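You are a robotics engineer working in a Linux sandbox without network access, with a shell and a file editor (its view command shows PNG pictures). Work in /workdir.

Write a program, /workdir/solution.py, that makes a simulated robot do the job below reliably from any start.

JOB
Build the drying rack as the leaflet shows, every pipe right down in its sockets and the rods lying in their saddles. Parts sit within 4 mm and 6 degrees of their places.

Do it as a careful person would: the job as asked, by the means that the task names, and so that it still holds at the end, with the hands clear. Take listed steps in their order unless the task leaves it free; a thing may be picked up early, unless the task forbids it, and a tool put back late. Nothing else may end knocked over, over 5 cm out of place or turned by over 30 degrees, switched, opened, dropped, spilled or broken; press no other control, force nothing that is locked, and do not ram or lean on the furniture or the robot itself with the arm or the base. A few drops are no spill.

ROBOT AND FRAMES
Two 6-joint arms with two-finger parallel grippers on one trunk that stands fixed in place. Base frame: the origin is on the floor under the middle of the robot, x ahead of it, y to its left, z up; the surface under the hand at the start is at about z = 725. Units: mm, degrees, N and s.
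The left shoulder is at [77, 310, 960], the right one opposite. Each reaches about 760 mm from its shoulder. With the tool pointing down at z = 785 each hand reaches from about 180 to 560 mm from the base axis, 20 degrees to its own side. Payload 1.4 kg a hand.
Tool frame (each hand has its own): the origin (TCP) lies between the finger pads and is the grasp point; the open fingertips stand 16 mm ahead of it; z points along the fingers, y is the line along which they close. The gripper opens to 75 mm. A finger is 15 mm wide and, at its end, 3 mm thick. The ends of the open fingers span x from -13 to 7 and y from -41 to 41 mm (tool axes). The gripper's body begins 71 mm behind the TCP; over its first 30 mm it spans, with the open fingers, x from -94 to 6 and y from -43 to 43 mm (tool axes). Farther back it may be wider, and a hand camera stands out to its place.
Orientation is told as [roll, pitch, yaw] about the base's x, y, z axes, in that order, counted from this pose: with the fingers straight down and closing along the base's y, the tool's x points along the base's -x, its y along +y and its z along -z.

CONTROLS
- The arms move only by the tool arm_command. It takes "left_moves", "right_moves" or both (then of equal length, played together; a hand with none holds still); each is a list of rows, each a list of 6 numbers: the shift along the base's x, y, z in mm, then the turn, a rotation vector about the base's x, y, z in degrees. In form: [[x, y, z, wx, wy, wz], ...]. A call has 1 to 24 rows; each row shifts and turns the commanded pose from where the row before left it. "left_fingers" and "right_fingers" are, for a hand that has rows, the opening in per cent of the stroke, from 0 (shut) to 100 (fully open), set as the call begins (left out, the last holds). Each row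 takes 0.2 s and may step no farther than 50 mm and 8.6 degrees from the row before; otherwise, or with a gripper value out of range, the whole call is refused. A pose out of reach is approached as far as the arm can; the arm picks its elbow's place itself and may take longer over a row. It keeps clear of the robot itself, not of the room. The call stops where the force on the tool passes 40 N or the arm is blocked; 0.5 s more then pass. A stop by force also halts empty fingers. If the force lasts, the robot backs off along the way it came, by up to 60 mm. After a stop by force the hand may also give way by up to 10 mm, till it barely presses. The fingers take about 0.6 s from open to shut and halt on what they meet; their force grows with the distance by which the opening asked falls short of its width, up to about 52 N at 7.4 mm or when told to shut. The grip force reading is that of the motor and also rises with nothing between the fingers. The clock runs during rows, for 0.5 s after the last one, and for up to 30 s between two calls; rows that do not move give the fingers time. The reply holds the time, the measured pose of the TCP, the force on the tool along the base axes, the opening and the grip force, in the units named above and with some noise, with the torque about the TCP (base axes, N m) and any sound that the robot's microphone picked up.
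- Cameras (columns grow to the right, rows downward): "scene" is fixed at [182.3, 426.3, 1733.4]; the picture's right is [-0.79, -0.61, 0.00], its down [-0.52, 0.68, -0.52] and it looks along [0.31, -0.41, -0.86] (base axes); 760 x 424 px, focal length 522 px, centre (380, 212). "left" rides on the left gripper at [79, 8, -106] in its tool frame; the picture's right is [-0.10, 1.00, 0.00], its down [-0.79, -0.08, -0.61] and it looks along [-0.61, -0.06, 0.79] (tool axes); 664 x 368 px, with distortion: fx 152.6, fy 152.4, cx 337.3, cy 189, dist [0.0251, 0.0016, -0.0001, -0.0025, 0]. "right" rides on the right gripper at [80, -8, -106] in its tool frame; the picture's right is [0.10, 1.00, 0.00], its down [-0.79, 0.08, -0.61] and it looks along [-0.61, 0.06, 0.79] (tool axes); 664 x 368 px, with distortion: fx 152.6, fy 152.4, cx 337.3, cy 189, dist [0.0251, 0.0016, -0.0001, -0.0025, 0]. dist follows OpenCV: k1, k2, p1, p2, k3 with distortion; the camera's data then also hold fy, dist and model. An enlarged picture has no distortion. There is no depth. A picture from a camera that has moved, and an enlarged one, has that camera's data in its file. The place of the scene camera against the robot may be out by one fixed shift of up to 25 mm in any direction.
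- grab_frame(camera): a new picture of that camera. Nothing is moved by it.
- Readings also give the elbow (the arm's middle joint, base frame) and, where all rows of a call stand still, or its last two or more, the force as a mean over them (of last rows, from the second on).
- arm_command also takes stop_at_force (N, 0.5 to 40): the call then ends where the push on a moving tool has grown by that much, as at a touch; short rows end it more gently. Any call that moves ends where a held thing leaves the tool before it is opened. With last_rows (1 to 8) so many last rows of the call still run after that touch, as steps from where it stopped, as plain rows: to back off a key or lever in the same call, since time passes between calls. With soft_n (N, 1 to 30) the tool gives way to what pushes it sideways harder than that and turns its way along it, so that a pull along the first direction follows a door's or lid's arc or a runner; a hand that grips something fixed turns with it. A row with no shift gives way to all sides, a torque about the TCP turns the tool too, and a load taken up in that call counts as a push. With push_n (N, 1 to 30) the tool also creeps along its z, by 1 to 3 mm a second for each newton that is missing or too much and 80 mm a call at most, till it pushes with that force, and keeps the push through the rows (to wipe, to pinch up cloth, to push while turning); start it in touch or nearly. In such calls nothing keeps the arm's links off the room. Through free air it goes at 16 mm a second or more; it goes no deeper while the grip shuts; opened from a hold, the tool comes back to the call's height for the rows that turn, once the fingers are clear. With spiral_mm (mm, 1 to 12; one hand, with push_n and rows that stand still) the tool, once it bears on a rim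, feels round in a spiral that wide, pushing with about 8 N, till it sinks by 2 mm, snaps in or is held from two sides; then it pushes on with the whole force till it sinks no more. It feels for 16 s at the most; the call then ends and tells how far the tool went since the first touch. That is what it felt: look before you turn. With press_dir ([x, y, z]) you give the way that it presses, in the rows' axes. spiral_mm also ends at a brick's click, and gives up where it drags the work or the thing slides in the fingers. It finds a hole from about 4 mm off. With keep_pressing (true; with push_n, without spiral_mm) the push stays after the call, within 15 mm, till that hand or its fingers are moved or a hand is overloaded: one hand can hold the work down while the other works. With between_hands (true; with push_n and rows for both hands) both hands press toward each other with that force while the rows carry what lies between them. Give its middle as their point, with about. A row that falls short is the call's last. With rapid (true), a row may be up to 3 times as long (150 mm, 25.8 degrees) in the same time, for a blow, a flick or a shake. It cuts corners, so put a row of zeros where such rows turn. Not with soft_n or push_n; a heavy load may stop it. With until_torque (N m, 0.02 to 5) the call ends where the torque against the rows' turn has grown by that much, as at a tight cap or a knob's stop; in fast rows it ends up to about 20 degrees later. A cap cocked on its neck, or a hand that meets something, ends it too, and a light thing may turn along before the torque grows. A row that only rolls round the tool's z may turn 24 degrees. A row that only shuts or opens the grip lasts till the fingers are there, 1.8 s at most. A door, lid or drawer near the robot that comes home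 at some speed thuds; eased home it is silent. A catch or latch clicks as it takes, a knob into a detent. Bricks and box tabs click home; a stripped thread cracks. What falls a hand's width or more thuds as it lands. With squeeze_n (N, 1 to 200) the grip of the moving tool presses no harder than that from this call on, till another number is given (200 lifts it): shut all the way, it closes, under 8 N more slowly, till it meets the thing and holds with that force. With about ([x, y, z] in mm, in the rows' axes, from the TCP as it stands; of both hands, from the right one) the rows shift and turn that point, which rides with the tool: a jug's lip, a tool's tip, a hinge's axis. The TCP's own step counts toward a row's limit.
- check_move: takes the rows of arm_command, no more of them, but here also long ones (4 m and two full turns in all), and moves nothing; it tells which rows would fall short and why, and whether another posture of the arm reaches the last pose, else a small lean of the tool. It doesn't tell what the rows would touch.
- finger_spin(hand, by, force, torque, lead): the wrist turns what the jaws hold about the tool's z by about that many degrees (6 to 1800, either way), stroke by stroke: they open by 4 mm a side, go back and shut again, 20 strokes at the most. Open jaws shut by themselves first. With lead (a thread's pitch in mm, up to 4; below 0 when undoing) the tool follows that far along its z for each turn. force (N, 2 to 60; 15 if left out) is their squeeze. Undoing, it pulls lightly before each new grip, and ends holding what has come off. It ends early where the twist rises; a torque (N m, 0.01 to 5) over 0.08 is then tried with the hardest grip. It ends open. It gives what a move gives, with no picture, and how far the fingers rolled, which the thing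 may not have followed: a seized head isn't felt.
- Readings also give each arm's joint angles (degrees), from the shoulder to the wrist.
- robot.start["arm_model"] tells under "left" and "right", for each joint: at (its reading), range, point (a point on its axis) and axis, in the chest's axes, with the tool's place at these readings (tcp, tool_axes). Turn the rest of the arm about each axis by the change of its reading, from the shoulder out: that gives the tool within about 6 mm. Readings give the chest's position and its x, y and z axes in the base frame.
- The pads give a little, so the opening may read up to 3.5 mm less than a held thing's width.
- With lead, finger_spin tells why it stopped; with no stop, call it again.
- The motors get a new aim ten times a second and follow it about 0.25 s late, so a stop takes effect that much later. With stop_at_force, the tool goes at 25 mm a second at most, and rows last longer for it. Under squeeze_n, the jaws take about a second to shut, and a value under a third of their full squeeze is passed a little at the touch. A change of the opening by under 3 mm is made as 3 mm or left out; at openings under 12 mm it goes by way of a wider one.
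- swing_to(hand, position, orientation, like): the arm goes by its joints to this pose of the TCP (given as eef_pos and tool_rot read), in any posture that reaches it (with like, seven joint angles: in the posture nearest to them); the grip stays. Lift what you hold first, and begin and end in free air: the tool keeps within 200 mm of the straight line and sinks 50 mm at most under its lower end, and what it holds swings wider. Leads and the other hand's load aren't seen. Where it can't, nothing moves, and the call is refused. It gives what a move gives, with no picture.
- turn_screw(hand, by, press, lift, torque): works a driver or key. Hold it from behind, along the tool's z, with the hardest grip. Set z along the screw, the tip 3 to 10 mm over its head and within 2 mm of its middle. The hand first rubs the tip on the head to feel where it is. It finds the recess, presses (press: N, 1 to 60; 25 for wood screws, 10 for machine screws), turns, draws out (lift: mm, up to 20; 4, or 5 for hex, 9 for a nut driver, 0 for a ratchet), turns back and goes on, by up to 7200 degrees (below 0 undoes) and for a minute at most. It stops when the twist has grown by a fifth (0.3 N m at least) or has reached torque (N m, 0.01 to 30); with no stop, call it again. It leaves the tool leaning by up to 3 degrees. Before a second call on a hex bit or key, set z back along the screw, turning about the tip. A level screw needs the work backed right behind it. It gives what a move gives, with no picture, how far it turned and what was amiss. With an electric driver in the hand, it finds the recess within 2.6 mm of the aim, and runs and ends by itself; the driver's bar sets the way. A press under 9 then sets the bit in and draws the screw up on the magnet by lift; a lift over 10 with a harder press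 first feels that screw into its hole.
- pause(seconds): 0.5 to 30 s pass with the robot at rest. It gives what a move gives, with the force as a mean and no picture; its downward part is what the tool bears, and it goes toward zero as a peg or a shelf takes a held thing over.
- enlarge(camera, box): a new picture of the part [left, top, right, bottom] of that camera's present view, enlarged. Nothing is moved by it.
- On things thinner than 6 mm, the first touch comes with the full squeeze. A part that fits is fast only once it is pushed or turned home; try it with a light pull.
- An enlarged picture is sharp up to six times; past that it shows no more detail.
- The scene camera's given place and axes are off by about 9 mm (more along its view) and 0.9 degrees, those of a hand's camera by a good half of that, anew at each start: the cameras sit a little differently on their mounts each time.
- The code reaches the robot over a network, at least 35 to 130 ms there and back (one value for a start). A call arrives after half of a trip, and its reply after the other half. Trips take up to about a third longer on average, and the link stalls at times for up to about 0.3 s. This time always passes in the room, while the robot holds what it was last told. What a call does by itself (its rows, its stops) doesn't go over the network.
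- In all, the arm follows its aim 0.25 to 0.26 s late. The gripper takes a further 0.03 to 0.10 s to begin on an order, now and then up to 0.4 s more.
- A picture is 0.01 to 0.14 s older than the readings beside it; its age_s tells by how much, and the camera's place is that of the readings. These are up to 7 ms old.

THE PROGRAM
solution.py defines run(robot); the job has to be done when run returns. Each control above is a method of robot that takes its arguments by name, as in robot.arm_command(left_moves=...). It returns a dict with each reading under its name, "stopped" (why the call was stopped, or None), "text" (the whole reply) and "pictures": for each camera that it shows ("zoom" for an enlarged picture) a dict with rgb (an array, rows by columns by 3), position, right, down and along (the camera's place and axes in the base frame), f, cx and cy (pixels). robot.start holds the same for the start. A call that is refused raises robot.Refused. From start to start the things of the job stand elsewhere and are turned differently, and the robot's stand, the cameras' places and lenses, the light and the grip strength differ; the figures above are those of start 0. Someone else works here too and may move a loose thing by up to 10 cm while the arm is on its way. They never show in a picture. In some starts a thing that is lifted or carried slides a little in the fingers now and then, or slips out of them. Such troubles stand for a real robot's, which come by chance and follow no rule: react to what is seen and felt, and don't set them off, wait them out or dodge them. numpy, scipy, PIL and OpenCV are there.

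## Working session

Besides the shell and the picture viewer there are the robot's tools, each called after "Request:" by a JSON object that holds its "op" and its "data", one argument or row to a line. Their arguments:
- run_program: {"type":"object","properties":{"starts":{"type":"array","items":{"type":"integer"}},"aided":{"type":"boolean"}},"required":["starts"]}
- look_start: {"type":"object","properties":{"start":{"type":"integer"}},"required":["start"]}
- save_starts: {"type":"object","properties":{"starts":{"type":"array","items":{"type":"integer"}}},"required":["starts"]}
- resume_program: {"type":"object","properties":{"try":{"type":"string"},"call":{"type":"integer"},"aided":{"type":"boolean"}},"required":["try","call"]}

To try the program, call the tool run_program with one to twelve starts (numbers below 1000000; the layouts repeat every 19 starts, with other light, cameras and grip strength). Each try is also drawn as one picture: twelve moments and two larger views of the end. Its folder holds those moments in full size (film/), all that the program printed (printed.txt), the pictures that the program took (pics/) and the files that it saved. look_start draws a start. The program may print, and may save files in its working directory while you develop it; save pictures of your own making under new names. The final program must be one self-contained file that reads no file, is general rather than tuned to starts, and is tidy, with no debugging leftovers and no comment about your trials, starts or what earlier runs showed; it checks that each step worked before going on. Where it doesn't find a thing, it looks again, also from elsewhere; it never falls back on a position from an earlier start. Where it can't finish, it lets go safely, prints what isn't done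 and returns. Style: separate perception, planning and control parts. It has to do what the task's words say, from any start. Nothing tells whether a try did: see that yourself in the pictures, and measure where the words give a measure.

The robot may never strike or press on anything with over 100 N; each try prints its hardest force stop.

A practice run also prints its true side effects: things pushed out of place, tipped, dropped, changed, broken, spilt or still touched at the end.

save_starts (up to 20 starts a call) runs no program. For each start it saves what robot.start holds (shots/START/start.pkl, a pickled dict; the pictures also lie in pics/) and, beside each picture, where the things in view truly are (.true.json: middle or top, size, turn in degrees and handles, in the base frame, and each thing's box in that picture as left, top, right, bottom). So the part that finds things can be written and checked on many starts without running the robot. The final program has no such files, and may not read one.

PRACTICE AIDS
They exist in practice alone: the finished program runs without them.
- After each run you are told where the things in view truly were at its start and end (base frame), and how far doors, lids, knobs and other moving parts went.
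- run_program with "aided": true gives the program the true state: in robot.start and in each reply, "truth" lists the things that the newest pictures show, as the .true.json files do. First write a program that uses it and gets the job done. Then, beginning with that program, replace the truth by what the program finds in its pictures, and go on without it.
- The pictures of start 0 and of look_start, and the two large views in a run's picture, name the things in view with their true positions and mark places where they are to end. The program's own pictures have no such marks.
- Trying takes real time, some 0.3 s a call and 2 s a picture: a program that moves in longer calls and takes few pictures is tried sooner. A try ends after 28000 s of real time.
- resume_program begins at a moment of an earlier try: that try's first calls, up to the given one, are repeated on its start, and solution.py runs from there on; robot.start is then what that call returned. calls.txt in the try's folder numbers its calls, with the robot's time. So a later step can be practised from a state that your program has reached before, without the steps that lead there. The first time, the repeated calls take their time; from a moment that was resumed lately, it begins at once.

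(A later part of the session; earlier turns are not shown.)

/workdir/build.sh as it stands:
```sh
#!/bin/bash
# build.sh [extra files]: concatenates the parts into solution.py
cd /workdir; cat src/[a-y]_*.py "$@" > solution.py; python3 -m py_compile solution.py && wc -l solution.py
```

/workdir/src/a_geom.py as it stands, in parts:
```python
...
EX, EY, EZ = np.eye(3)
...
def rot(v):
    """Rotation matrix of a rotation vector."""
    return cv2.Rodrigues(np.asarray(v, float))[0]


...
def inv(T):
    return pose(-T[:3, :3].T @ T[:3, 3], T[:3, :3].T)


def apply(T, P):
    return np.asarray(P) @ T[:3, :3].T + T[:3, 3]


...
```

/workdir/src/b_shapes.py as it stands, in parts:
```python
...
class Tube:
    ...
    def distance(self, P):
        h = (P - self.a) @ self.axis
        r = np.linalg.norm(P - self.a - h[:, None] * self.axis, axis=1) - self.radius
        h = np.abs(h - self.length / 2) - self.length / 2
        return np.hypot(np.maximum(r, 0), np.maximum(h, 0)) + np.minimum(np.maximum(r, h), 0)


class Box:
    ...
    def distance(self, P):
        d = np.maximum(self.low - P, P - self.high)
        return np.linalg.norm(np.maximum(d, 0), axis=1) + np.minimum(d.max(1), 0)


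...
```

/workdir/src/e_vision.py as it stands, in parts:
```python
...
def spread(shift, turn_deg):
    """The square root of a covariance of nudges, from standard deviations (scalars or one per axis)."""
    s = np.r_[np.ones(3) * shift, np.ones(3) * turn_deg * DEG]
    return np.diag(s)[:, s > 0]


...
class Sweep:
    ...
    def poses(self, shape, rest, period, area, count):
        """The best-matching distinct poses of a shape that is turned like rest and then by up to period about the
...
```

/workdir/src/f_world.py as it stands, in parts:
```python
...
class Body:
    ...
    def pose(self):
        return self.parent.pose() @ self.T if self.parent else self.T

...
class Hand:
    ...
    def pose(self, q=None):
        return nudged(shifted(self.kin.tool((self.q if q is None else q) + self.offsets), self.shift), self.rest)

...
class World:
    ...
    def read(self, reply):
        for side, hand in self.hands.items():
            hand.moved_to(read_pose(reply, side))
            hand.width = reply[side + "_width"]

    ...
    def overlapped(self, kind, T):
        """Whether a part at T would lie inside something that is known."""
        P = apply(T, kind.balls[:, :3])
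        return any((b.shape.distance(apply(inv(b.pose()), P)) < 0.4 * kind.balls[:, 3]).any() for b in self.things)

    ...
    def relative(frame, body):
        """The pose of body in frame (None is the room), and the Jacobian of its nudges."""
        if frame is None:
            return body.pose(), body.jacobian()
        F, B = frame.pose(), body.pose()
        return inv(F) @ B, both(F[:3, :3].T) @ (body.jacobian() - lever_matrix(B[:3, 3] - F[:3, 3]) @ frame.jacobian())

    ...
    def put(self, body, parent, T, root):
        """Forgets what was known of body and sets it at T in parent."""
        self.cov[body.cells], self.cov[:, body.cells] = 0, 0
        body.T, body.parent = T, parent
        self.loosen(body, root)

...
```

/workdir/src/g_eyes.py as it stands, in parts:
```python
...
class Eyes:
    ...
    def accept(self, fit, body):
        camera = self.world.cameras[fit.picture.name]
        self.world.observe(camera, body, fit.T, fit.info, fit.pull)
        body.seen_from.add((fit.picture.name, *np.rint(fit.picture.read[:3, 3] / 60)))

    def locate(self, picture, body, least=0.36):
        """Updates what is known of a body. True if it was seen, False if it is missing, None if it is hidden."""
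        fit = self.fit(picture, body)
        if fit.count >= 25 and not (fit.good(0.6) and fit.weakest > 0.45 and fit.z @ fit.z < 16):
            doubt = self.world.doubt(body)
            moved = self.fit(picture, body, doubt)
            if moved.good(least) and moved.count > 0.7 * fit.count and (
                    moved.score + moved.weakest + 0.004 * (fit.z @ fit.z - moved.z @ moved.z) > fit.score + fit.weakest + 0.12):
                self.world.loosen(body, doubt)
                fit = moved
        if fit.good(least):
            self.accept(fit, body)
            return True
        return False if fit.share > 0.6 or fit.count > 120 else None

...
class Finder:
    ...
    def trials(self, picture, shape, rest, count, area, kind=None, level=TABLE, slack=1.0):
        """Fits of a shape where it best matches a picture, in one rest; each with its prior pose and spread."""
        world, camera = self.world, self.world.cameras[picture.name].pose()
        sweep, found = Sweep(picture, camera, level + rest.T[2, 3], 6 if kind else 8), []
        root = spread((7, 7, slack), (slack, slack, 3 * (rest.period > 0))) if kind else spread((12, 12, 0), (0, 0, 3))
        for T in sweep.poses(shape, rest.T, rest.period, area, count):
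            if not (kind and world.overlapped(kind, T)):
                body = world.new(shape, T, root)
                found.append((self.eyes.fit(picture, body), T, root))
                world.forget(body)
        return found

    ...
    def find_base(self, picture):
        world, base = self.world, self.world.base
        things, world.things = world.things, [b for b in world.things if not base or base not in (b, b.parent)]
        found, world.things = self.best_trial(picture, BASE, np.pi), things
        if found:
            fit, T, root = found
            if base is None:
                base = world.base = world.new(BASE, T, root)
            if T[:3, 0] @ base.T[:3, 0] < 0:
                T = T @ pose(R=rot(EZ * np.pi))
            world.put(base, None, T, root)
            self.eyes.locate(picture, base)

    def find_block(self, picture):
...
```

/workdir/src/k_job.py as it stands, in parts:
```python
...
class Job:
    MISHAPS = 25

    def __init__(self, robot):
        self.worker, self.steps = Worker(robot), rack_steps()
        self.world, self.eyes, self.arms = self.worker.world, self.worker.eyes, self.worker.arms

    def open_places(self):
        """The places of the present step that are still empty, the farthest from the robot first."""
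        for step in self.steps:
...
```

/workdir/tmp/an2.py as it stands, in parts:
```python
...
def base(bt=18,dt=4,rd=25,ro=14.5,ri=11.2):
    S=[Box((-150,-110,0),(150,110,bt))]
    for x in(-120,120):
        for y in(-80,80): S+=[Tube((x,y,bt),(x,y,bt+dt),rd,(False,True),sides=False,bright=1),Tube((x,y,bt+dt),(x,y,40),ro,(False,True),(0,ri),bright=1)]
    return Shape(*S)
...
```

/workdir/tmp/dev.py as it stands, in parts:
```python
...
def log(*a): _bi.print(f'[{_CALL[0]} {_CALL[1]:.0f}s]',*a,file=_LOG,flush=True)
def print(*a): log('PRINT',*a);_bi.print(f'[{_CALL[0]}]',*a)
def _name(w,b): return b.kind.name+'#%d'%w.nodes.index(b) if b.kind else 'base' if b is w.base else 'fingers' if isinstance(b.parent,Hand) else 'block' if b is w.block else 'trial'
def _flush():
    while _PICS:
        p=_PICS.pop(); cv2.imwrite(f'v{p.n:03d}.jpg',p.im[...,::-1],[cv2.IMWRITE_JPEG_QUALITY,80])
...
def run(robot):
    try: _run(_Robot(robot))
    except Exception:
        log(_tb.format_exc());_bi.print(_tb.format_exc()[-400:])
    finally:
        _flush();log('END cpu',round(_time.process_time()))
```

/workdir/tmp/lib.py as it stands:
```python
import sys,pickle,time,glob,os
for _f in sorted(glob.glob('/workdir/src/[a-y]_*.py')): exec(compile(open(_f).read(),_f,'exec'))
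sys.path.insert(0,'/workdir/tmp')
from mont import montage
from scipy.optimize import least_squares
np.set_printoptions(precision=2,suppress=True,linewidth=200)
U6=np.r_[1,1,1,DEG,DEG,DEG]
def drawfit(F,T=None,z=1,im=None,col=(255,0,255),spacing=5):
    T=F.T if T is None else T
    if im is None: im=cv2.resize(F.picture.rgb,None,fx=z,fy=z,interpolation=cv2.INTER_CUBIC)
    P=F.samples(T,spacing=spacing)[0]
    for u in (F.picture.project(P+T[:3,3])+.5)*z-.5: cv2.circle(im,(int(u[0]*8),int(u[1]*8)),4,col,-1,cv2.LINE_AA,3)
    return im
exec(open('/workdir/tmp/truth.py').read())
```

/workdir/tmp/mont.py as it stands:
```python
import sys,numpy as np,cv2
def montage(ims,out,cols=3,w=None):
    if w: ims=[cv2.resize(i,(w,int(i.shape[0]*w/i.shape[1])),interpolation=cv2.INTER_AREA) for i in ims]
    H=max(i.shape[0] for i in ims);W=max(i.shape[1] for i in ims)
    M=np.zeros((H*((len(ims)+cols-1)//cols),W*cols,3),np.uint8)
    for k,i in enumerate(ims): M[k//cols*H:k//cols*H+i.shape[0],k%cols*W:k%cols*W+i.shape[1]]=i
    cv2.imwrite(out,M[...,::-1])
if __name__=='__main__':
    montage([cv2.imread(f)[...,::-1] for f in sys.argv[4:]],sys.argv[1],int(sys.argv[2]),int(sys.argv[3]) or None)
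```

```bash
cd /workdir && python3 - <<'E'
p='src/g_eyes.py';s=open(p).read()
s=s.replace('''        """Fits of a shape where it best matches a picture, in one rest; each with its prior pose and spread."""''','''        """Fits of a shape where it best matches a picture, in one rest; each with a pose in that rest and its spread."""''')
s=s.replace('''        for T in sweep.poses(shape''','''        anywhere = np.hstack([root, spread((300, 300, 0), (0, 0, 30 * (rest.period > 0)))])
        for T in sweep.poses(shape''')
s=s.replace("found.append((self.eyes.fit(picture, body), T, root))","found.append((self.eyes.fit(picture, body), T, anywhere))")
s=s.replace('''            if T[:3, 0] @ base.T[:3, 0] < 0:
                T = T @ pose(R=rot(EZ * np.pi))
            world.put(base, None, T, root)
            self.eyes.locate(picture, base)
''','''            if T[:3, 0] @ base.T[:3, 0] < 0:
                T, fit.T = [X @ pose(R=rot(EZ * np.pi)) for X in (T, fit.T)]
            world.put(base, None, T, root)
            self.eyes.accept(fit, base)
''')
s=s.replace('''        """Updates what is known of a body. True if it was seen, False if it is missing, None if it is hidden."""
        fit = self.fit(picture, body)
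''','''        """Updates what is known of a body. True if it was seen, False if it is missing, None if it is hidden or far."""
        detail = picture.f / np.linalg.norm(self.world.relative(self.world.cameras[picture.name], body)[0][:3, 3])
        if detail < 0.45:
            return None
        fit = self.fit(picture, body)
''')
s=s.replace("return False if fit.share > 0.6 or fit.count > 120 else None","return False if detail > 0.58 and (fit.share > 0.6 or fit.count > 120) else None")
open(p,'w').write(s)
p='src/f_world.py';s=open(p).read()
s=s.replace('''        P = apply(T, kind.balls[:, :3])
        return any((b.shape.distance(apply(inv(b.pose()), P)) < 0.4 * kind.balls[:, 3]).any() for b in self.things)''','''        P = apply(T, 0.85 * kind.balls[:, :3])
        return any((b.shape.distance(apply(inv(b.pose()), P)) < 0.4 * kind.balls[:, 3]).any() for b in self.things)''')
open(p,'w').write(s)
p='tmp/dev.py';s=open(p).read()
s=s.replace("def print(*a): log('PRINT',*a);_bi.print(f'[{_CALL[0]}]',*a)","""_NP=[0]
def print(*a):
    log('PRINT',*a);_NP[0]+=1
    if _NP[0]<6: _bi.print(f'[{_CALL[0]}]',*a)""")
s=s.replace("_tb.format_exc()[-400:]","_tb.format_exc()[-150:]")
open(p,'w').write(s)
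E
sed -i 's/MISHAPS = 25/MISHAPS = 4/' src/k_job.py; ./build.sh tmp/dev.py
```

```text
2000 solution.py
```

Request:
{"op": "run_program", "data": {
  "starts": [1,2,3,9]
}}

```text
start 1: the program ran to its end; ended at 535 s after 284 calls; force stops 0; side effects: rack long rail1 is still touched; picture: runs/013_start1/film.png
truly, at the start (base frame, mm): drying rack base middle [507.0, 4.0, 745.0], turned -89.0 degrees; long pipe middle [449.0, 260.0, 794.0], turned -95.0 degrees; long pipe middle [445.0, 204.0, 794.0], turned -95.0 degrees; long pipe middle [509.0, 255.0, 794.0], turned -95.0 degrees; long pipe middle [504.0, 200.0, 794.0], turned -95.0 degrees; tee rail middle [337.0, 331.0, 750.0], turned -94.0 degrees; drying rod middle [381.0, -207.0, 748.0], turned 0.0 degrees; tee rail middle [329.0, 476.0, 750.0], turned -107.0 degrees; drying rod middle [381.0, -247.0, 748.0], turned 0.0 degrees; short pipe middle [330.0, 270.0, 779.0], turned -95.0 degrees; short pipe middle [325.0, 214.0, 779.0], turned -95.0 degrees; short pipe middle [389.0, 265.0, 779.0], turned -95.0 degrees; short pipe middle [385.0, 209.0, 779.0], turned -95.0 degrees; elbow rail middle [496.0, -502.0, 750.0], turned -85.0 degrees; drying rod middle [381.0, -287.0, 748.0], turned 0.0 degrees; elbow rail middle [465.0, -406.0, 750.0], turned -105.0 degrees
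truly, at the end (base frame, mm): drying rack base middle [507.0, 4.0, 745.0], turned -89.0 degrees; long pipe middle [586.0, 125.0, 802.0], turned -169.0 degrees; long pipe middle [588.0, -115.0, 802.0], turned -165.0 degrees; long pipe middle [426.0, 123.0, 802.0], turned 110.0 degrees; long pipe middle [428.0, -116.0, 802.0], turned 171.0 degrees; tee rail middle [337.0, 331.0, 750.0], turned -94.0 degrees; drying rod middle [381.0, -207.0, 748.0], turned 0.0 degrees; tee rail middle [207.0, 552.0, 1025.0], turned -35.0 degrees; drying rod middle [381.0, -247.0, 748.0], turned 0.0 degrees; short pipe middle [337.0, 264.0, 779.0], turned -94.0 degrees; short pipe middle [333.0, 208.0, 779.0], turned -94.0 degrees; short pipe middle [397.0, 260.0, 779.0], turned -96.0 degrees; short pipe middle [393.0, 204.0, 779.0], turned -96.0 degrees; elbow rail middle [496.0, -502.0, 750.0], turned -85.0 degrees; drying rod middle [381.0, -287.0, 748.0], turned 0.0 degrees; elbow rail middle [465.0, -406.0, 750.0], turned -105.0 degrees
[273] trouble: a joint could not be seen
[276] trouble: a joint could not be seen
[279] trouble: a joint could not be seen
[282] trouble: a joint could not be seen

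start 2: the program ran to its end; ended at 1416 s after 928 calls; force stops 0; side effects: rack long post1 is still touched; picture: runs/013_start2/film.png
truly, at the start (base frame, mm): drying rack base middle [471.0, 25.0, 745.0], turned -3.0 degrees; long pipe middle [521.0, 297.0, 794.0], turned -73.0 degrees; long pipe middle [537.0, 243.0, 794.0], turned -73.0 degrees; long pipe middle [578.0, 315.0, 794.0], turned -73.0 degrees; long pipe middle [595.0, 261.0, 794.0], turned -73.0 degrees; tee rail middle [440.0, 412.0, 750.0], turned -86.0 degrees; drying rod middle [474.0, -141.0, 748.0], turned 3.0 degrees; tee rail middle [434.0, 533.0, 750.0], turned -123.0 degrees; drying rod middle [476.0, -181.0, 748.0], turned 3.0 degrees; short pipe middle [406.0, 261.0, 779.0], turned -73.0 degrees; short pipe middle [423.0, 208.0, 779.0], turned -73.0 degrees; short pipe middle [464.0, 279.0, 779.0], turned -73.0 degrees; short pipe middle [480.0, 225.0, 779.0], turned -73.0 degrees; elbow rail middle [438.0, -325.0, 750.0], turned -93.0 degrees; drying rod middle [478.0, -221.0, 748.0], turned 3.0 degrees; elbow rail middle [528.0, -407.0, 750.0], turned -95.0 degrees
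truly, at the end (base frame, mm): drying rack base middle [471.0, 25.0, 745.0], turned -3.0 degrees; long pipe middle [521.0, 297.0, 794.0], turned -73.0 degrees; long pipe middle [171.0, 498.0, 1025.0], turned -56.0 degrees; long pipe middle [578.0, 314.0, 794.0], turned -73.0 degrees; long pipe middle [595.0, 99.0, 802.0], turned -65.0 degrees; tee rail middle [440.0, 412.0, 750.0], turned -86.0 degrees; drying rod middle [474.0, -141.0, 748.0], turned 3.0 degrees; tee rail middle [434.0, 533.0, 750.0], turned -123.0 degrees; drying rod middle [476.0, -181.0, 748.0], turned 3.0 degrees; short pipe middle [406.0, 261.0, 779.0], turned -73.0 degrees; short pipe middle [423.0, 208.0, 779.0], turned -73.0 degrees; short pipe middle [463.0, 279.0, 779.0], turned -73.0 degrees; short pipe middle [480.0, 225.0, 779.0], turned -73.0 degrees; elbow rail middle [438.0, -325.0, 750.0], turned -93.0 degrees; drying rod middle [478.0, -221.0, 748.0], turned 3.0 degrees; elbow rail middle [528.0, -407.0, 750.0], turned -95.0 degrees
[66] trouble: a long pipe went missing
[474] trouble: the part did not go in
[700] trouble: the part did not go in
[926] trouble: the part did not go in

start 3: the program ran to its end; ended at 553 s after 265 calls; force stops 0; side effects: rack long rail1 is still touched; picture: runs/013_start3/film.png
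truly, at the start (base frame, mm): drying rack base middle [391.0, -11.0, 745.0], turned -89.0 degrees; long pipe middle [417.0, 242.0, 794.0], turned -93.0 degrees; long pipe middle [414.0, 186.0, 794.0], turned -93.0 degrees; long pipe middle [477.0, 239.0, 794.0], turned -93.0 degrees; long pipe middle [474.0, 183.0, 794.0], turned -93.0 degrees; tee rail middle [418.0, 325.0, 750.0], turned -96.0 degrees; drying rod middle [415.0, -200.0, 748.0], turned 0.0 degrees; tee rail middle [471.0, 435.0, 750.0], turned -89.0 degrees; drying rod middle [415.0, -240.0, 748.0], turned 0.0 degrees; short pipe middle [297.0, 249.0, 779.0], turned -93.0 degrees; short pipe middle [294.0, 193.0, 779.0], turned -93.0 degrees; short pipe middle [357.0, 246.0, 779.0], turned -93.0 degrees; short pipe middle [354.0, 190.0, 779.0], turned -93.0 degrees; elbow rail middle [398.0, -391.0, 750.0], turned -89.0 degrees; drying rod middle [415.0, -280.0, 748.0], turned 0.0 degrees; elbow rail middle [380.0, -488.0, 750.0], turned -64.0 degrees
truly, at the end (base frame, mm): drying rack base middle [391.0, -11.0, 745.0], turned -89.0 degrees; long pipe middle [313.0, -132.0, 802.0], turned -29.0 degrees; long pipe middle [473.0, -130.0, 802.0], turned -38.0 degrees; long pipe middle [470.0, 110.0, 802.0], turned 1.0 degrees; long pipe middle [310.0, 108.0, 802.0], turned 0.0 degrees; tee rail middle [418.0, 325.0, 750.0], turned -96.0 degrees; drying rod middle [415.0, -200.0, 748.0], turned 0.0 degrees; tee rail middle [208.0, 550.0, 1029.0], turned -30.0 degrees; drying rod middle [415.0, -240.0, 748.0], turned 0.0 degrees; short pipe middle [298.0, 248.0, 779.0], turned -93.0 degrees; short pipe middle [295.0, 192.0, 779.0], turned -93.0 degrees; short pipe middle [357.0, 245.0, 779.0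], turned -93.0 degrees; short pipe middle [355.0, 189.0, 779.0], turned -93.0 degrees; elbow rail middle [398.0, -391.0, 750.0], turned -89.0 degrees; drying rod middle [415.0, -280.0, 748.0], turned 0.0 degrees; elbow rail middle [380.0, -488.0, 750.0], turned -64.0 degrees
[250] trouble: a joint could not be seen
[256] trouble: a joint could not be seen
[262] trouble: a joint could not be seen
[263] trouble: the place cannot be reached with this grip

start 9: the program ran to its end; ended at 435 s after 244 calls; force stops 0; side effects: rack long rail1 is still touched; picture: runs/013_start9/film.png
truly, at the start (base frame, mm): drying rack base middle [483.0, 98.0, 745.0], turned -80.0 degrees; long pipe middle [480.0, 388.0, 794.0], turned -88.0 degrees; long pipe middle [482.0, 332.0, 794.0], turned -88.0 degrees; long pipe middle [540.0, 390.0, 794.0], turned -88.0 degrees; long pipe middle [542.0, 334.0, 794.0], turned -88.0 degrees; tee rail middle [258.0, 374.0, 750.0], turned 9.0 degrees; drying rod middle [480.0, -102.0, 748.0], turned 0.0 degrees; tee rail middle [472.0, 465.0, 750.0], turned 83.0 degrees; drying rod middle [480.0, -142.0, 748.0], turned 0.0 degrees; short pipe middle [360.0, 383.0, 779.0], turned -88.0 degrees; short pipe middle [362.0, 327.0, 779.0], turned -88.0 degrees; short pipe middle [420.0, 386.0, 779.0], turned -88.0 degrees; short pipe middle [422.0, 330.0, 779.0], turned -88.0 degrees; elbow rail middle [471.0, -312.0, 750.0], turned 63.0 degrees; drying rod middle [480.0, -182.0, 748.0], turned 0.0 degrees; elbow rail middle [485.0, -433.0, 750.0], turned -75.0 degrees
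truly, at the end (base frame, mm): drying rack base middle [483.0, 98.0, 745.0], turned -80.0 degrees; long pipe middle [583.0, -7.0, 802.0], turned -119.0 degrees; long pipe middle [383.0, 202.0, 802.0], turned 170.0 degrees; long pipe middle [426.0, -34.0, 802.0], turned -141.0 degrees; long pipe middle [541.0, 230.0, 802.0], turned -100.0 degrees; tee rail middle [258.0, 374.0, 750.0], turned 9.0 degrees; drying rod middle [480.0, -102.0, 748.0], turned 0.0 degrees; tee rail middle [206.0, 554.0, 1031.0], turned 151.0 degrees; drying rod middle [480.0, -142.0, 748.0], turned 0.0 degrees; short pipe middle [360.0, 383.0, 779.0], turned -88.0 degrees; short pipe middle [362.0, 327.0, 779.0], turned -88.0 degrees; short pipe middle [420.0, 386.0, 779.0], turned -88.0 degrees; short pipe middle [422.0, 330.0, 779.0], turned -88.0 degrees; elbow rail middle [471.0, -312.0, 750.0], turned 63.0 degrees; drying rod middle [480.0, -182.0, 748.0], turned 0.0 degrees; elbow rail middle [485.0, -433.0, 750.0], turned -75.0 degrees
[133] trouble: a long pipe went missing
[240] trouble: a joint could not be seen
[241] trouble: the place cannot be reached with this grip
[242] trouble: the place cannot be reached with this grip
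```

```bash
cd /workdir && L=runs/013_start1/log.txt; sed -n '/SURVEYED/,$p' $L | grep -v '?' | cut -c1-170 | awk 'NR<=75'; echo ...; sed -n '/PICK left tee/,$p' $L | cut -c1-170 | head -50
```

```text
[45 160s] SURVEYED [('base', 13, 508, 4, 725), ('long pipe#9', 8, 446, 205, 795), ('long pipe#10', 7, 450, 260, 795), ('long pipe#11', 6, 506, 200, 795), ('long pipe#12',
[45 160s] PICK right long pipe#9 [445.7 204.5 794.7] lean 40 grip [-3. -0.  1.]
[49 176s]    v24 r f362 long pipe#9 s0.42 w0.41 n167 sh1.00 z3.8 d[-3.4  1.5  5.6  0.1  0.   0. ]
[51 178s]    v25 r f352 long pipe#9 s0.21 w0.06 n136 sh1.00 z3.4 d[-2.1  0.5  0.4  0.   0.1  0. ]
[57 188s]   trim 2.6 -> 3.9 in 5
[60 192s]    v26 r f374 long pipe#9 s0.22 w0.21 n65 sh0.42 z1.0 d[-0.3 -0.3 -0.6 -0.5  0.5 -0. ]
[60 192s]   picked w 18.8 [ -3.2   0.3 -10.2]
[60 192s] INSERT right long pipe [-120.   -80.    77.5] [ 590.1 -113.9  802.5]
[62 198s]    v27 r f217 base s0.75 w0.73 n135 sh0.38 z2.4 d[ 2.3 -1.8 -1.  -0.1 -0.1 -0.6]
[62 198s]    v27 r f217 long pipe#9 s0.69 w0.69 n41 sh0.43 z0.8 d[-0.5  0.  -0.2  0.2 -1.6  0. ]
[64 200s]    v28 r f240 base s0.76 w0.69 n109 sh0.25 z1.3 d[ 0.5 -0.3  0.4  0.1 -0.  -0.1]
[64 200s]    v28 r f240 long pipe#9 s0.80 w0.80 n45 sh0.42 z0.7 d[-0.7  0.  -0.1  0.2 -1.3  0. ]
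[72 212s]   trim 1.5 -> 1.1 in 8
[73 212s]    v29 r f239 base s0.75 w0.68 n110 sh0.26 z1.1 d[-0.3  0.3  0.4  0.  -0.   0.1]
[73 212s]    v29 r f239 long pipe#9 s0.80 w0.80 n45 sh0.42 z0.4 d[-0.6 -0.  -0.1  0.1 -1.   0. ]
[81 224s]   trim 2.5 -> 2.2 in 8
[82 224s]    v30 r f240 base s0.75 w0.68 n108 sh0.25 z1.0 d[-0.1  0.4  0.2 -0.  -0.   0.1]
[82 224s]    v30 r f240 long pipe#9 s0.81 w0.81 n45 sh0.42 z0.5 d[-0.6 -0.1 -0.   0.1 -1.   0. ]
[90 235s]   trim 3.4 -> 2.5 in 8
[90 235s]   LOWER lean 50 [1.5 0.7 4.5] [ -1.4   0.2 -11.7]
[91 237s]   dipped [ 595.1 -114.1  814. ] [-1.5, -0.7, 2.2]
[91 237s]   -> False [0.2 0.3 0.3] [-1.5, -0.7, 2.2]
[93 239s]    v31 r f224 base s0.76 w0.76 n128 sh0.35 z1.8 d[ 1.4 -0.4  0.9  0.1 -0.1 -0.2]
[93 239s]    v31 r f224 long pipe#9 s0.79 w0.79 n43 sh0.43 z0.6 d[-0.4 -0.1  0.6  0.  -1.1  0. ]
[95 241s]    v32 r f236 base s0.76 w0.73 n114 sh0.27 z3.4 d[-0.7 -0.8 -1.5 -0.1  0.2 -0. ]
[95 241s]    v32 r f236 long pipe#9 s0.82 w0.82 n46 sh0.43 z1.0 d[-0.7 -0.1 -0.8  0.1 -0.9  0. ]
[98 245s]   trim 1.9 -> 0.8 in 3
[98 245s]   LOWER lean 46 [2.5 1.3 6.8] [ -0.5   0.1 -12.3]
[99 247s]   dipped [ 598.  -114.1  814.6] [-2.4, -0.5, 3.8]
[99 247s]   -> False [0.6 0.5 1.1] [-2.4, -0.5, 3.8]
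[101 249s]    v33 r f225 base s0.76 w0.75 n127 sh0.35 z1.9 d[ 1.2 -0.1  1.1  0.1 -0.1 -0.2]
[101 249s]    v33 r f225 long pipe#9 s0.72 w0.72 n45 sh0.44 z1.0 d[-0.4 -0.1 -1.6  0.  -0.5  0. ]
[103 251s]    v34 r f242 base s0.75 w0.69 n102 sh0.24 z4.4 d[-0.9  2.1 -2.  -0.1  0.1  0.1]
[103 251s]    v34 r f242 long pipe#9 s0.82 w0.69 n48 sh0.44 z1.4 d[-0.4 -0.1  1.   0.  -1.   0. ]
[107 257s]   trim 2.1 -> 0.9 in 4
[107 257s]   LOWER lean 44 [1.7 2.6 5.4] [  0.5   0.1 -12.4]
[108 258s]   dipped [ 596.7 -111.   815.2] [-0.4, -1.2, 3.1]
[108 258s]   -> False [0.3 2.3 1.4] [-0.4, -1.2, 3.1]
[110 260s]    v35 r f230 base s0.79 w0.78 n124 sh0.33 z3.3 d[ 2.2 -1.   1.2 -0.  -0.2 -0.2]
[110 260s]    v35 r f230 long pipe#9 s0.75 w0.75 n47 sh0.45 z0.8 d[-0.4 -0.1 -1.1  0.  -0.4  0. ]
[112 262s]    v36 r f243 base s0.76 w0.73 n112 sh0.27 z4.2 d[-0.3 -1.8 -1.3 -0.1  0.2 -0.2]
[112 262s]    v36 r f243 long pipe#9 s0.80 w0.79 n49 sh0.45 z1.6 d[-0.4 -0.1  0.6  0.1 -1.3  0. ]
[120 274s]   trim 3.2 -> 1.1 in 8
[121 274s]    v37 r f239 base s0.80 w0.79 n106 sh0.26 z1.5 d[-0.1  0.6  0.5  0.1 -0.   0. ]
[121 274s]    v37 r f239 long pipe#9 s0.78 w0.78 n50 sh0.45 z0.9 d[-0.3 -0.1  0.1  0.  -0.7  0. ]
[129 286s]   trim 2.0 -> 1.4 in 8
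[130 286s]    v38 r f241 base s0.84 w0.81 n105 sh0.25 z0.6 d[ 0.2 -0.   0.2  0.   0.  -0. ]
[130 286s]    v38 r f241 long pipe#9 s0.79 w0.76 n50 sh0.45 z0.7 d[-0.2 -0.1  0.   0.  -0.5  0. ]
[138 297s]   trim 2.0 -> 1.9 in 8
[138 297s]   LOWER lean 43 [ 2.  -1.4  4.9] [  1.9  -0.  -13.1]
[139 299s]   dipped [ 596.3 -114.3  813.6] [-0.5, -0.7, 1.7]
[139 299s]   -> False [ 0.  -1.4 -0.5] [-0.5, -0.7, 1.7]
[141 301s]    v39 r f224 base s0.76 w0.76 n127 sh0.36 z2.3 d[ 1.6 -0.8  1.2  0.  -0.1 -0.2]
[141 301s]    v39 r f224 long pipe#9 s0.87 w0.87 n46 sh0.45 z0.5 d[-0.1 -0.1  0.  -0.  -0.3  0. ]
[143 303s]    v40 r f248 base s0.79 w0.77 n107 sh0.26 z2.6 d[-0.4 -0.7 -1.5 -0.2  0.1 -0. ]
[143 303s]    v40 r f248 long pipe#9 s0.84 w0.83 n52 sh0.46 z0.7 d[-0.2 -0.1 -0.1 -0.  -0.4  0. ]
[145 306s]   trim 3.7 -> 0.9 in 2
[145 306s]   LOWER lean 41 [-0.   0.7  6.3] [  2.2  -0.  -13.3]
[146 308s]   dipped [ 596.9 -113.4  812.3] [-2.0, -1.2, 1.3]
[146 308s]   -> False [-1.  -0.1 -1.4] [-2.0, -1.2, 1.3]
[148 309s]    v41 r f234 base s0.78 w0.77 n117 sh0.32 z2.6 d[ 1.4  0.   1.7  0.2 -0.1 -0.2]
[148 309s]    v41 r f234 long pipe#9 s0.77 w0.77 n48 sh0.45 z0.6 d[-0.2 -0.1 -0.1 -0.  -0.3  0. ]
[150 311s]    v42 r f231 base s0.76 w0.73 n114 sh0.30 z2.2 d[-0.5 -0.6 -1.  -0.1  0.1 -0. ]
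[150 311s]    v42 r f231 long pipe#9 s0.86 w0.86 n49 sh0.46 z0.5 d[-0.1 -0.1 -0.1 -0.  -0.2  0. ]
[151 313s]   trim 1.7 -> 0.7 in 1
[151 313s]   LOWER lean 40 [4.4 1.2 6. ] [  2.5  -0.  -13.4]
[152 315s]   dipped [ 601.3 -112.6  814.2] [-1.9, -0.7, 2.9]
[152 315s]   -> False [2.7 1.2 0.5] [-1.9, -0.7, 2.9]
[154 317s]    v43 r f233 base s0.79 w0.78 n116 sh0.32 z2.0 d[ 0.6  0.8  1.1  0.1 -0.1  0. ]
[154 317s]    v43 r f233 long pipe#9 s0.81 w0.81 n49 sh0.46 z0.5 d[-0.2 -0.1 -0.1 -0.  -0.2  0. ]
[156 318s]    v44 r f246 base s0.78 w0.74 n102 sh0.25 z2.7 d[-0.6 -0.1 -1.6 -0.1  0.1 -0. ]
[156 318s]    v44 r f246 long pipe#9 s0.84 w0.83 n52 sh0.46 z0.6 d[-0.1 -0.1 -0.  -0.  -0.2  0. ]
[159 323s]   trim 6.8 -> 0.9 in 3
[160 323s]    v45 r f240 base s0.80 w0.77 n104 sh0.26 z0.9 d[ 0.1  0.1  0.4  0.  -0.   0. ]
[160 323s]    v45 r f240 long pipe#9 s0.81 w0.80 n50 sh0.45 z0.5 d[-0.1 -0.1  0.  -0.  -0.1  0. ]
...
[261 484s] PICK left tee rail#23 [335.7 476.6 747.1] lean 35 grip [-3.  0.  8.]
[264 494s]    v67 l f239 tee rail#23 s0.65 w0.59 n238 sh0.94 z4.9 d[-7.9  0.7  0.4 -0.3  0.5  0.1]
[264 494s]    v67 l f239 tee rail#23? s0.65 w0.59 n238 sh0.94 z1.3 d[-8.   0.8  0.4 -0.3  0.5  0.1]
[266 496s]    v68 l f226 tee rail#23 s0.59 w0.55 n249 sh0.99 z1.6 d[-1.2 -0.   0.7 -0.1  0.2 -0. ]
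[266 496s]    v68 l f226 tee rail#23? s0.59 w0.55 n249 sh0.99 z1.1 d[-1.2 -0.1  0.7 -0.1  0.2 -0.1]
[267 498s]   trim 0.9 -> 0.9 in 0
[270 502s]    v69 l f261 tee rail#23 s0.56 w0.54 n203 sh0.74 z0.8 d[-0.3  0.1  0.4 -0.4  0.1 -0.3]
[270 502s]    v69 l f261 tee rail#23? s0.56 w0.54 n203 sh0.74 z0.6 d[-0.4  0.1  0.4 -0.4  0.1 -0.3]
[270 502s]   picked w 20.0 [-5.1 -0.1  6.8]
[270 502s] INSERT left tee rail [-120.    0.  137.] [ 510.5 -116.3  862. ]
[273 511s]    v70 l f232 base s0.72 w0.69 n74 sh0.28 z2.6 d[ 2.7  0.9  0.6 -0.2 -0.4  0.4]
[273 511s]    v70 l f232 long pipe#9 s0.67 w0.67 n19 sh0.28 z0.9 d[ 0.1  0.6 -0.1 -0.2  0.   0. ]
[273 511s]    v70 l f232 long pipe#11 s0.94 w0.94 n30 sh0.27 z0.8 d[-0.   0.4  0.3 -0.4  0.  -0. ]
[273 511s]    v70 l f232 tee rail#23 s0.49 w0.47 n182 sh0.74 z0.7 d[-0.1  0.1  0.4 -0.2 -0.2  0.1]
[273 511s]    v70 l f232 tee rail#23? s0.48 w0.46 n182 sh0.74 z0.5 d[-0.1  0.1  0.5 -0.2 -0.3  0.2]
[273 511s] PRINT trouble: a joint could not be seen
[273 511s] RECOVER Failed('a joint could not be seen')   File "solution.py", line 1885, in fill     joint = worker.insert(arm, place)   File "solution.py", line 1957, in 
[274 514s] INSERT left tee rail [-120.    0.  137.] [ 510.6 -116.3  862. ]
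[276 516s]    v71 l f231 base s0.72 w0.65 n66 sh0.25 z2.3 d[ 1.9  1.4  0.3 -0.1 -0.2  0.3]
[276 516s]    v71 l f231 long pipe#9 s0.78 w0.78 n16 sh0.23 z0.9 d[ 0.1  0.7 -0.1 -0.2  0.   0. ]
[276 516s]    v71 l f231 long pipe#11 s0.94 w0.94 n26 sh0.23 z0.6 d[ 0.2  0.3  0.  -0.1  0.1 -0. ]
[276 516s]    v71 l f231 tee rail#23 s0.52 w0.50 n180 sh0.74 z0.5 d[-0.1 -0.   0.  -0.1 -0.1  0.1]
[276 516s]    v71 l f231 tee rail#23? s0.51 w0.49 n180 sh0.74 z0.5 d[-0.1 -0.   0.  -0.1 -0.1  0.1]
[276 516s] PRINT trouble: a joint could not be seen
[276 516s] RECOVER Failed('a joint could not be seen')   File "solution.py", line 1885, in fill     joint = worker.insert(arm, place)   File "solution.py", line 1957, in 
[277 519s] INSERT left tee rail [-120.    0.  137.] [ 510.7 -116.2  862. ]
[279 521s]    v72 l f231 base s0.75 w0.68 n71 sh0.27 z1.4 d[ 1.2  0.7  0.  -0.1 -0.1  0.2]
[279 521s]    v72 l f231 long pipe#9 s0.84 w0.84 n16 sh0.23 z0.8 d[ 0.1  0.6 -0.  -0.3  0.  -0. ]
[279 521s]    v72 l f231 long pipe#11 s0.94 w0.94 n25 sh0.23 z0.3 d[-0.   0.2  0.  -0.1  0.  -0. ]
[279 521s]    v72 l f231 tee rail#23 s0.50 w0.49 n181 sh0.74 z0.6 d[ 0.  -0.1 -0.1  0.  -0.1  0.1]
[279 521s]    v72 l f231 tee rail#23? s0.50 w0.49 n181 sh0.74 z0.6 d[ 0.  -0.1 -0.1  0.  -0.   0.1]
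[279 521s] PRINT trouble: a joint could not be seen
[279 521s] RECOVER Failed('a joint could not be seen')   File "solution.py", line 1885, in fill     joint = worker.insert(arm, place)   File "solution.py", line 1957, in 
[280 524s] INSERT left tee rail [-120.    0.  137.] [ 510.7 -116.2  862. ]
[282 525s]    v73 l f231 base s0.76 w0.71 n65 sh0.25 z1.3 d[ 1.1  0.1 -0.2 -0.2 -0.1  0.2]
[282 525s]    v73 l f231 long pipe#9 s0.84 w0.84 n14 sh0.20 z0.6 d[ 0.1  0.6 -0.  -0.2  0.  -0. ]
[282 525s]    v73 l f231 long pipe#11 s0.88 w0.88 n23 sh0.21 z0.2 d[-0.1  0.1  0.1 -0.1  0.  -0. ]
[282 525s]    v73 l f231 tee rail#23 s0.51 w0.49 n181 sh0.74 z0.7 d[-0.  -0.1 -0.1 -0.2 -0.2  0.2]
[282 525s]    v73 l f231 tee rail#23? s0.51 w0.49 n181 sh0.74 z0.7 d[-0.  -0.1 -0.1 -0.2 -0.2  0.2]
[282 525s] PRINT trouble: a joint could not be seen
[284 535s] END cpu 100
```

```bash
cd /workdir/runs/013_start1 && python3 ../../tmp/mont.py ../../tmp/m.png 2 664 v024.jpg v025.jpg v026.jpg v027.jpg v028.jpg v070.jpg && grep -E "PICK|INSERT|LOWER|->|VERIFY|picked" log.txt | grep -v trim | cut -c1-150 | sed -n '16,60p'
```

```text
[163 328s]   LOWER lean 39 [2.3 0.7 6.3] [  2.8  -0.  -13.5]
[169 336s]   -> True [  0.1   0.1 -18.7] [-0.7, -0.3, 2.7]
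[172 340s]   VERIFY None [-0.1  0.4  0.9 -0.4 -0.1  0. ]
[172 340s] PICK left long pipe#10 [450.5 260.5 794.7] lean 30 grip [14.8  0.  31.7]
[184 366s]   picked w 20.0 [12.8  0.4 31.4]
[184 366s] INSERT left long pipe [120.  -80.   77.5] [588.3 124.9 802.5]
[197 386s]   LOWER lean 30 [ 1.6 -0.8  4.3] [12.4  0.4 31.9]
[203 394s]   -> True [ -0.7  -0.1 -16.8] [-2.2, 1.2, 0.3]
[207 397s]   VERIFY None [-0.2  0.1  0.8 -0.1  0.2  0. ]
[207 397s] PICK left long pipe#11 [508.7 199.1 794.7] lean 30 grip [14.8  0.  31.7]
[215 411s]   picked w 19.8 [13.7  0.3 31.4]
[215 411s] INSERT left long pipe [-120.    80.    77.5] [ 431.3 -116.4  802.5]
[224 426s]   LOWER lean 30 [ 1.3 -1.7  5.5] [13.5  0.3 31.9]
[230 434s]   -> True [  0.1   0.4 -18.4] [-0.1, -0.3, 0.7]
[233 438s]   VERIFY None [ 0.2 -0.   0.8  0.1  0.1 -0. ]
[233 438s] PICK left long pipe#12 [514.8 254.4 794.8] lean 0 grip [-3.   0.  26.5]
[244 456s]   picked w 20.0 [-2.3 -0.  27.1]
[244 456s] INSERT left long pipe [120.   80.   77.5] [431.2 123.2 802.5]
[252 472s]   LOWER lean 1 [ 2.8 -1.7  5.6] [-2.   0.  26.7]
[258 480s]   -> True [ -1.    1.  -18.4] [-1.1, -0.4, 0.9]
[261 484s]   VERIFY None [ 0.2 -0.1  0.6 -0.2  0.   0. ]
[261 484s] PICK left tee rail#23 [335.7 476.6 747.1] lean 35 grip [-3.  0.  8.]
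[270 502s]   picked w 20.0 [-5.1 -0.1  6.8]
[270 502s] INSERT left tee rail [-120.    0.  137.] [ 510.5 -116.3  862. ]
[274 514s] INSERT left tee rail [-120.    0.  137.] [ 510.6 -116.3  862. ]
[277 519s] INSERT left tee rail [-120.    0.  137.] [ 510.7 -116.2  862. ]
[280 524s] INSERT left tee rail [-120.    0.  137.] [ 510.7 -116.2  862. ]
```

View /workdir/tmp/m.png

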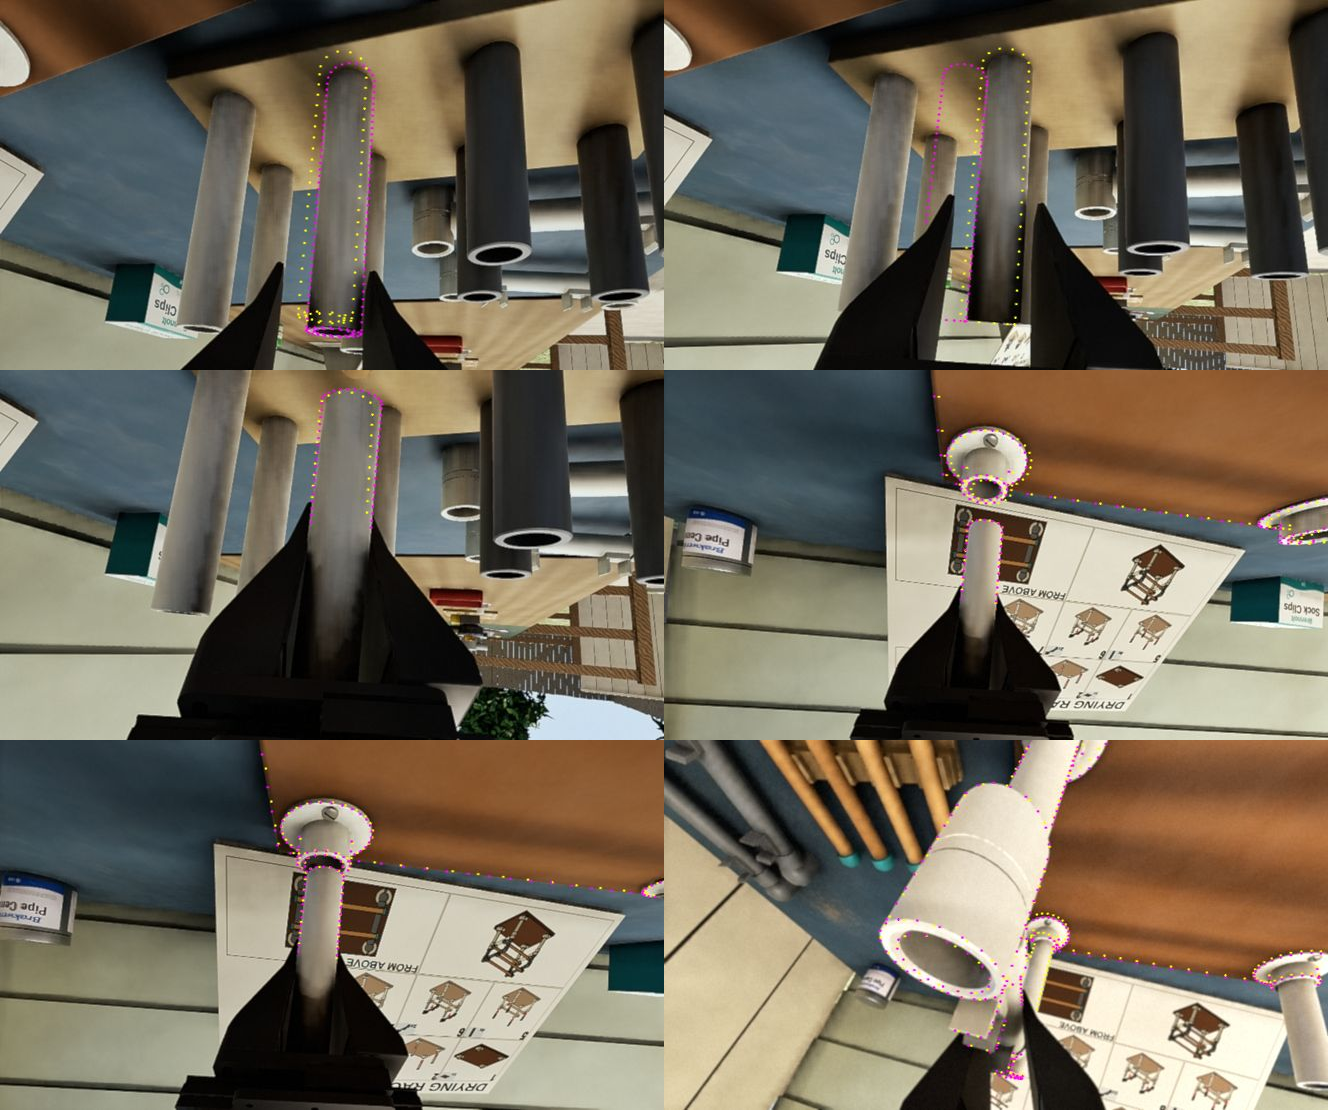

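```bash
cd /workdir && grep -c " s f" runs/013_start*/log.txt; sed -n '/SURVEYED/,$p' runs/013_start3/log.txt | grep -v '?' | grep -E "PICK|INSERT|LOWER|->|VERIFY|picked| s f" | grep -v trim | cut -c1-150 | head -50; cd tmp; cat > f2.py <<'E'
from lib import *
for n in range(19):
    st=pickle.load(open(f'/workdir/shots/{n}/start.pkl','rb'));p=st['pictures']['scene'];print(n,np.array(p['position']),np.array(p['along']),p['f'])
E
python3 f2.py
```

```text
runs/013_start1/log.txt:41
runs/013_start2/log.txt:85
runs/013_start3/log.txt:30
runs/013_start9/log.txt:73
[42 196s] PICK right long pipe#22 [416.  186.3 794.5] lean 30 grip [-3.  0.  1.]
[55 229s]   picked w 19.6 [-3.5 -0.1 -0.8]
[55 229s] INSERT right long pipe [-120.   -80.    77.5] [ 476.3 -128.6  802.5]
[58 234s]    v27 s f3478 base s0.80 w0.77 n232 sh0.38 z0.9 d[-0.2  0.2  0.3  0.   0.1  0.1]
[58 234s]    v27 s f3478 long pipe#22 s0.87 w0.74 n31 sh0.22 z0.9 d[-0.3  1.1 -0.7  0.8  0.3  0. ]
[61 239s]   LOWER lean 29 [2.8 0.8 5.2] [-2.4 -0.1  1.5]
[67 247s]   -> True [ -0.9   0.6 -18.3] [0.2, 0.3, 1.9]
[71 250s]    v30 s f3478 base s0.75 w0.72 n200 sh0.32 z0.6 d[ 0.1 -0.2 -0.2  0.   0.   0.1]
[71 250s]    v30 s f3478 long pipe#22 s0.79 w0.67 n83 sh0.61 z1.1 d[-0.2  0.5  1.5  0.3  0.   0. ]
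[71 250s]   VERIFY None [-0.2 -0.4  0.7 -0.1  0.3 -0. ]
[71 250s] PICK left long pipe#14 [479.  240.5 794.6] lean 0 grip [-3.  -0.  36.5]
[81 273s]   picked w 19.9 [-1.7 -0.2 36.5]
[81 273s] INSERT left long pipe [120.  -80.   77.5] [471.6 111.7 802.5]
[85 282s]    v35 s f3478 base s0.75 w0.71 n189 sh0.31 z0.3 d[ 0.1  0.  -0.  -0.  -0.   0. ]
[85 282s]    v35 s f3478 long pipe#14 s0.92 w0.75 n48 sh0.32 z0.4 d[-0.2  0.6  0.3 -0.1  0.  -0. ]
[97 298s]   LOWER lean 1 [ 2.2 -1.2  5.3] [-1.4 -0.2 35.8]
[103 306s]   -> True [  0.    0.3 -18.1] [-0.9, -0.1, 0.8]
[107 310s]    v39 s f3478 base s0.75 w0.70 n161 sh0.26 z0.4 d[ 0.5 -0.4 -0.7  0.  -0.   0. ]
[107 310s]    v39 s f3478 long pipe#14 s0.98 w0.98 n52 sh0.35 z0.7 d[ 0.   0.5  0.3  0.1 -0.1 -0. ]
[107 310s]   VERIFY None [ 0.  -0.4  1.9  0.   0.1 -0. ]
[107 310s] PICK left long pipe#15 [418.4 243.4 794.6] lean 0 grip [-3.  -0.  26.5]
[115 324s]   picked w 20.2 [-3.2  0.  24.4]
[115 324s] INSERT left long pipe [-120.    80.    77.5] [ 315.8 -131.1  802.5]
[145 368s]   LOWER lean 3 [ 2.1 -0.9  5.2] [-2.7  0.  23.5]
[146 370s]   -> False [ 1.4 -0.2  1.8] [-0.8, 1.6, 4.8]
[176 412s]   LOWER lean 3 [ 0.8 -0.7  4. ] [-2.4  0.  23.1]
[182 422s]   -> True [ -2.1  -0.8 -16.6] [1.3, -1.2, 1.9]
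[185 426s]   VERIFY None [-0.1  0.8  2.1 -0.1  0.1 -0. ]
[185 426s] PICK left long pipe#16 [476.  184.8 794.6] lean 0 grip [-3.   0.  36.5]
[195 442s]   picked w 19.9 [-2.5 -0.6 35. ]
[195 442s] INSERT left long pipe [120.   80.   77.5] [311.6 109.  802.5]
[225 485s]   LOWER lean 2 [ 4.1 -2.6  5.6] [-1.9 -0.4 33.8]
[231 494s]   -> True [  0.1  -0.2 -18.2] [-0.2, -0.3, 2.4]
[234 498s]   VERIFY None [-0.7 -0.2  1.3  0.2  0.2  0. ]
[234 498s] PICK left tee rail#23 [472.6 437.8 746.5] lean 30 grip [-3. -0.  1.]
[244 516s]   picked w 20.2 [-3.3 -0.1 -0.4]
[244 516s] INSERT left tee rail [-120.    0.  137.] [ 395.9 -129.5  862. ]
[248 525s]    v64 s f3166 base s0.81 w0.75 n103 sh0.19 z0.3 d[ 0.2 -0.3 -0.5 -0.   0.   0. ]
[248 525s]    v64 s f3166 long pipe#22 s0.83 w0.53 n76 sh0.61 z0.4 d[-0.3  0.5  0.3 -0.  -0.1  0. ]
[248 525s]    v64 s f3166 tee rail#23 s0.64 w0.58 n91 sh0.24 z1.1 d[ 0.8 -1.7 -2.9 -0.1 -0.1  0. ]
[251 530s] INSERT left tee rail [-120.    0.  137.] [ 395.9 -129.5  862. ]
[254 532s]    v67 s f3126 base s0.80 w0.73 n101 sh0.19 z0.3 d[-0.2  0.2  0.3 -0.   0.   0. ]
[254 532s]    v67 s f3126 long pipe#22 s0.83 w0.63 n83 sh0.66 z0.4 d[-0.5  0.3  0.9  0.1  0.   0. ]
[254 532s]    v67 s f3126 tee rail#23 s0.62 w0.57 n92 sh0.25 z0.8 d[ 0.7 -1.6 -2.2 -0.1 -0.   0. ]
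[257 537s] INSERT left tee rail [-120.    0.  137.] [ 396.  -129.5  862. ]
[260 539s]    v70 s f3126 base s0.84 w0.80 n101 sh0.19 z0.3 d[-0.  0.  0. -0.  0.  0.]
[260 539s]    v70 s f3126 long pipe#22 s0.87 w0.75 n89 sh0.71 z0.2 d[-0.4  0.4  0.6 -0.   0.   0. ]
[260 539s]    v70 s f3126 tee rail#23 s0.53 w0.45 n119 sh0.32 z1.8 d[ 0.6 -2.1 -3.8 -0.1 -0.1 -0. ]
[263 544s] INSERT left tee rail [-120.    0.  137.] [ 396.  -129.5  862. ]
0 [ 182.3  426.3 1733.4] [ 0.31 -0.41 -0.86] 521.9
1 [ 149.4   -1.3 1888.1] [ 0.24  0.04 -0.97] 582.5
2 [ 263.5  722.3 1644.1] [ 0.16 -0.5  -0.85] 425.5
3 [-316.8  857.3 2193.6] [ 0.41 -0.46 -0.79] 582.5
4 [  77.7 -374.4 1708.4] [ 0.36  0.38 -0.85] 411.0
5 [-275.8 -736.7 1867.1] [ 0.46  0.5  -0.73] 582.5
6 [ 252.3  687.3 1619. ] [ 0.28 -0.5  -0.82] 427.2
7 [ 269.2 -648.4 1558. ] [ 0.17  0.63 -0.76] 374.8
8 [ 267.4  639.5 1592.8] [ 0.18 -0.5  -0.85] 465.2
9 [ 188.3    1.9 1855.7] [ 0.28  0.08 -0.96] 578.3
10 [  55.2 -664.  1979.4] [ 0.22  0.46 -0.86] 516.3
11 [ 180.6 -701.3 1570.5] [ 0.27  0.58 -0.77] 374.0
12 [ 175.3  400.5 1749.7] [ 0.34 -0.4  -0.85] 572.8
13 [ 250.  -522.9 1646.2] [ 0.14  0.54 -0.83] 388.0
14 [-443.7 -771.4 2293.3] [ 0.43  0.41 -0.8 ] 582.5
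15 [  38.  -612.8 2012.3] [ 0.19  0.47 -0.86] 582.5
16 [ 280.8  806.2 1405.8] [ 0.26 -0.7  -0.67] 486.0
17 [ 165.8 1084.9 1651.4] [ 0.29 -0.68 -0.67] 582.5
18 [  73.6 -255.8 2203.1] [ 0.24  0.16 -0.96] 582.5
```

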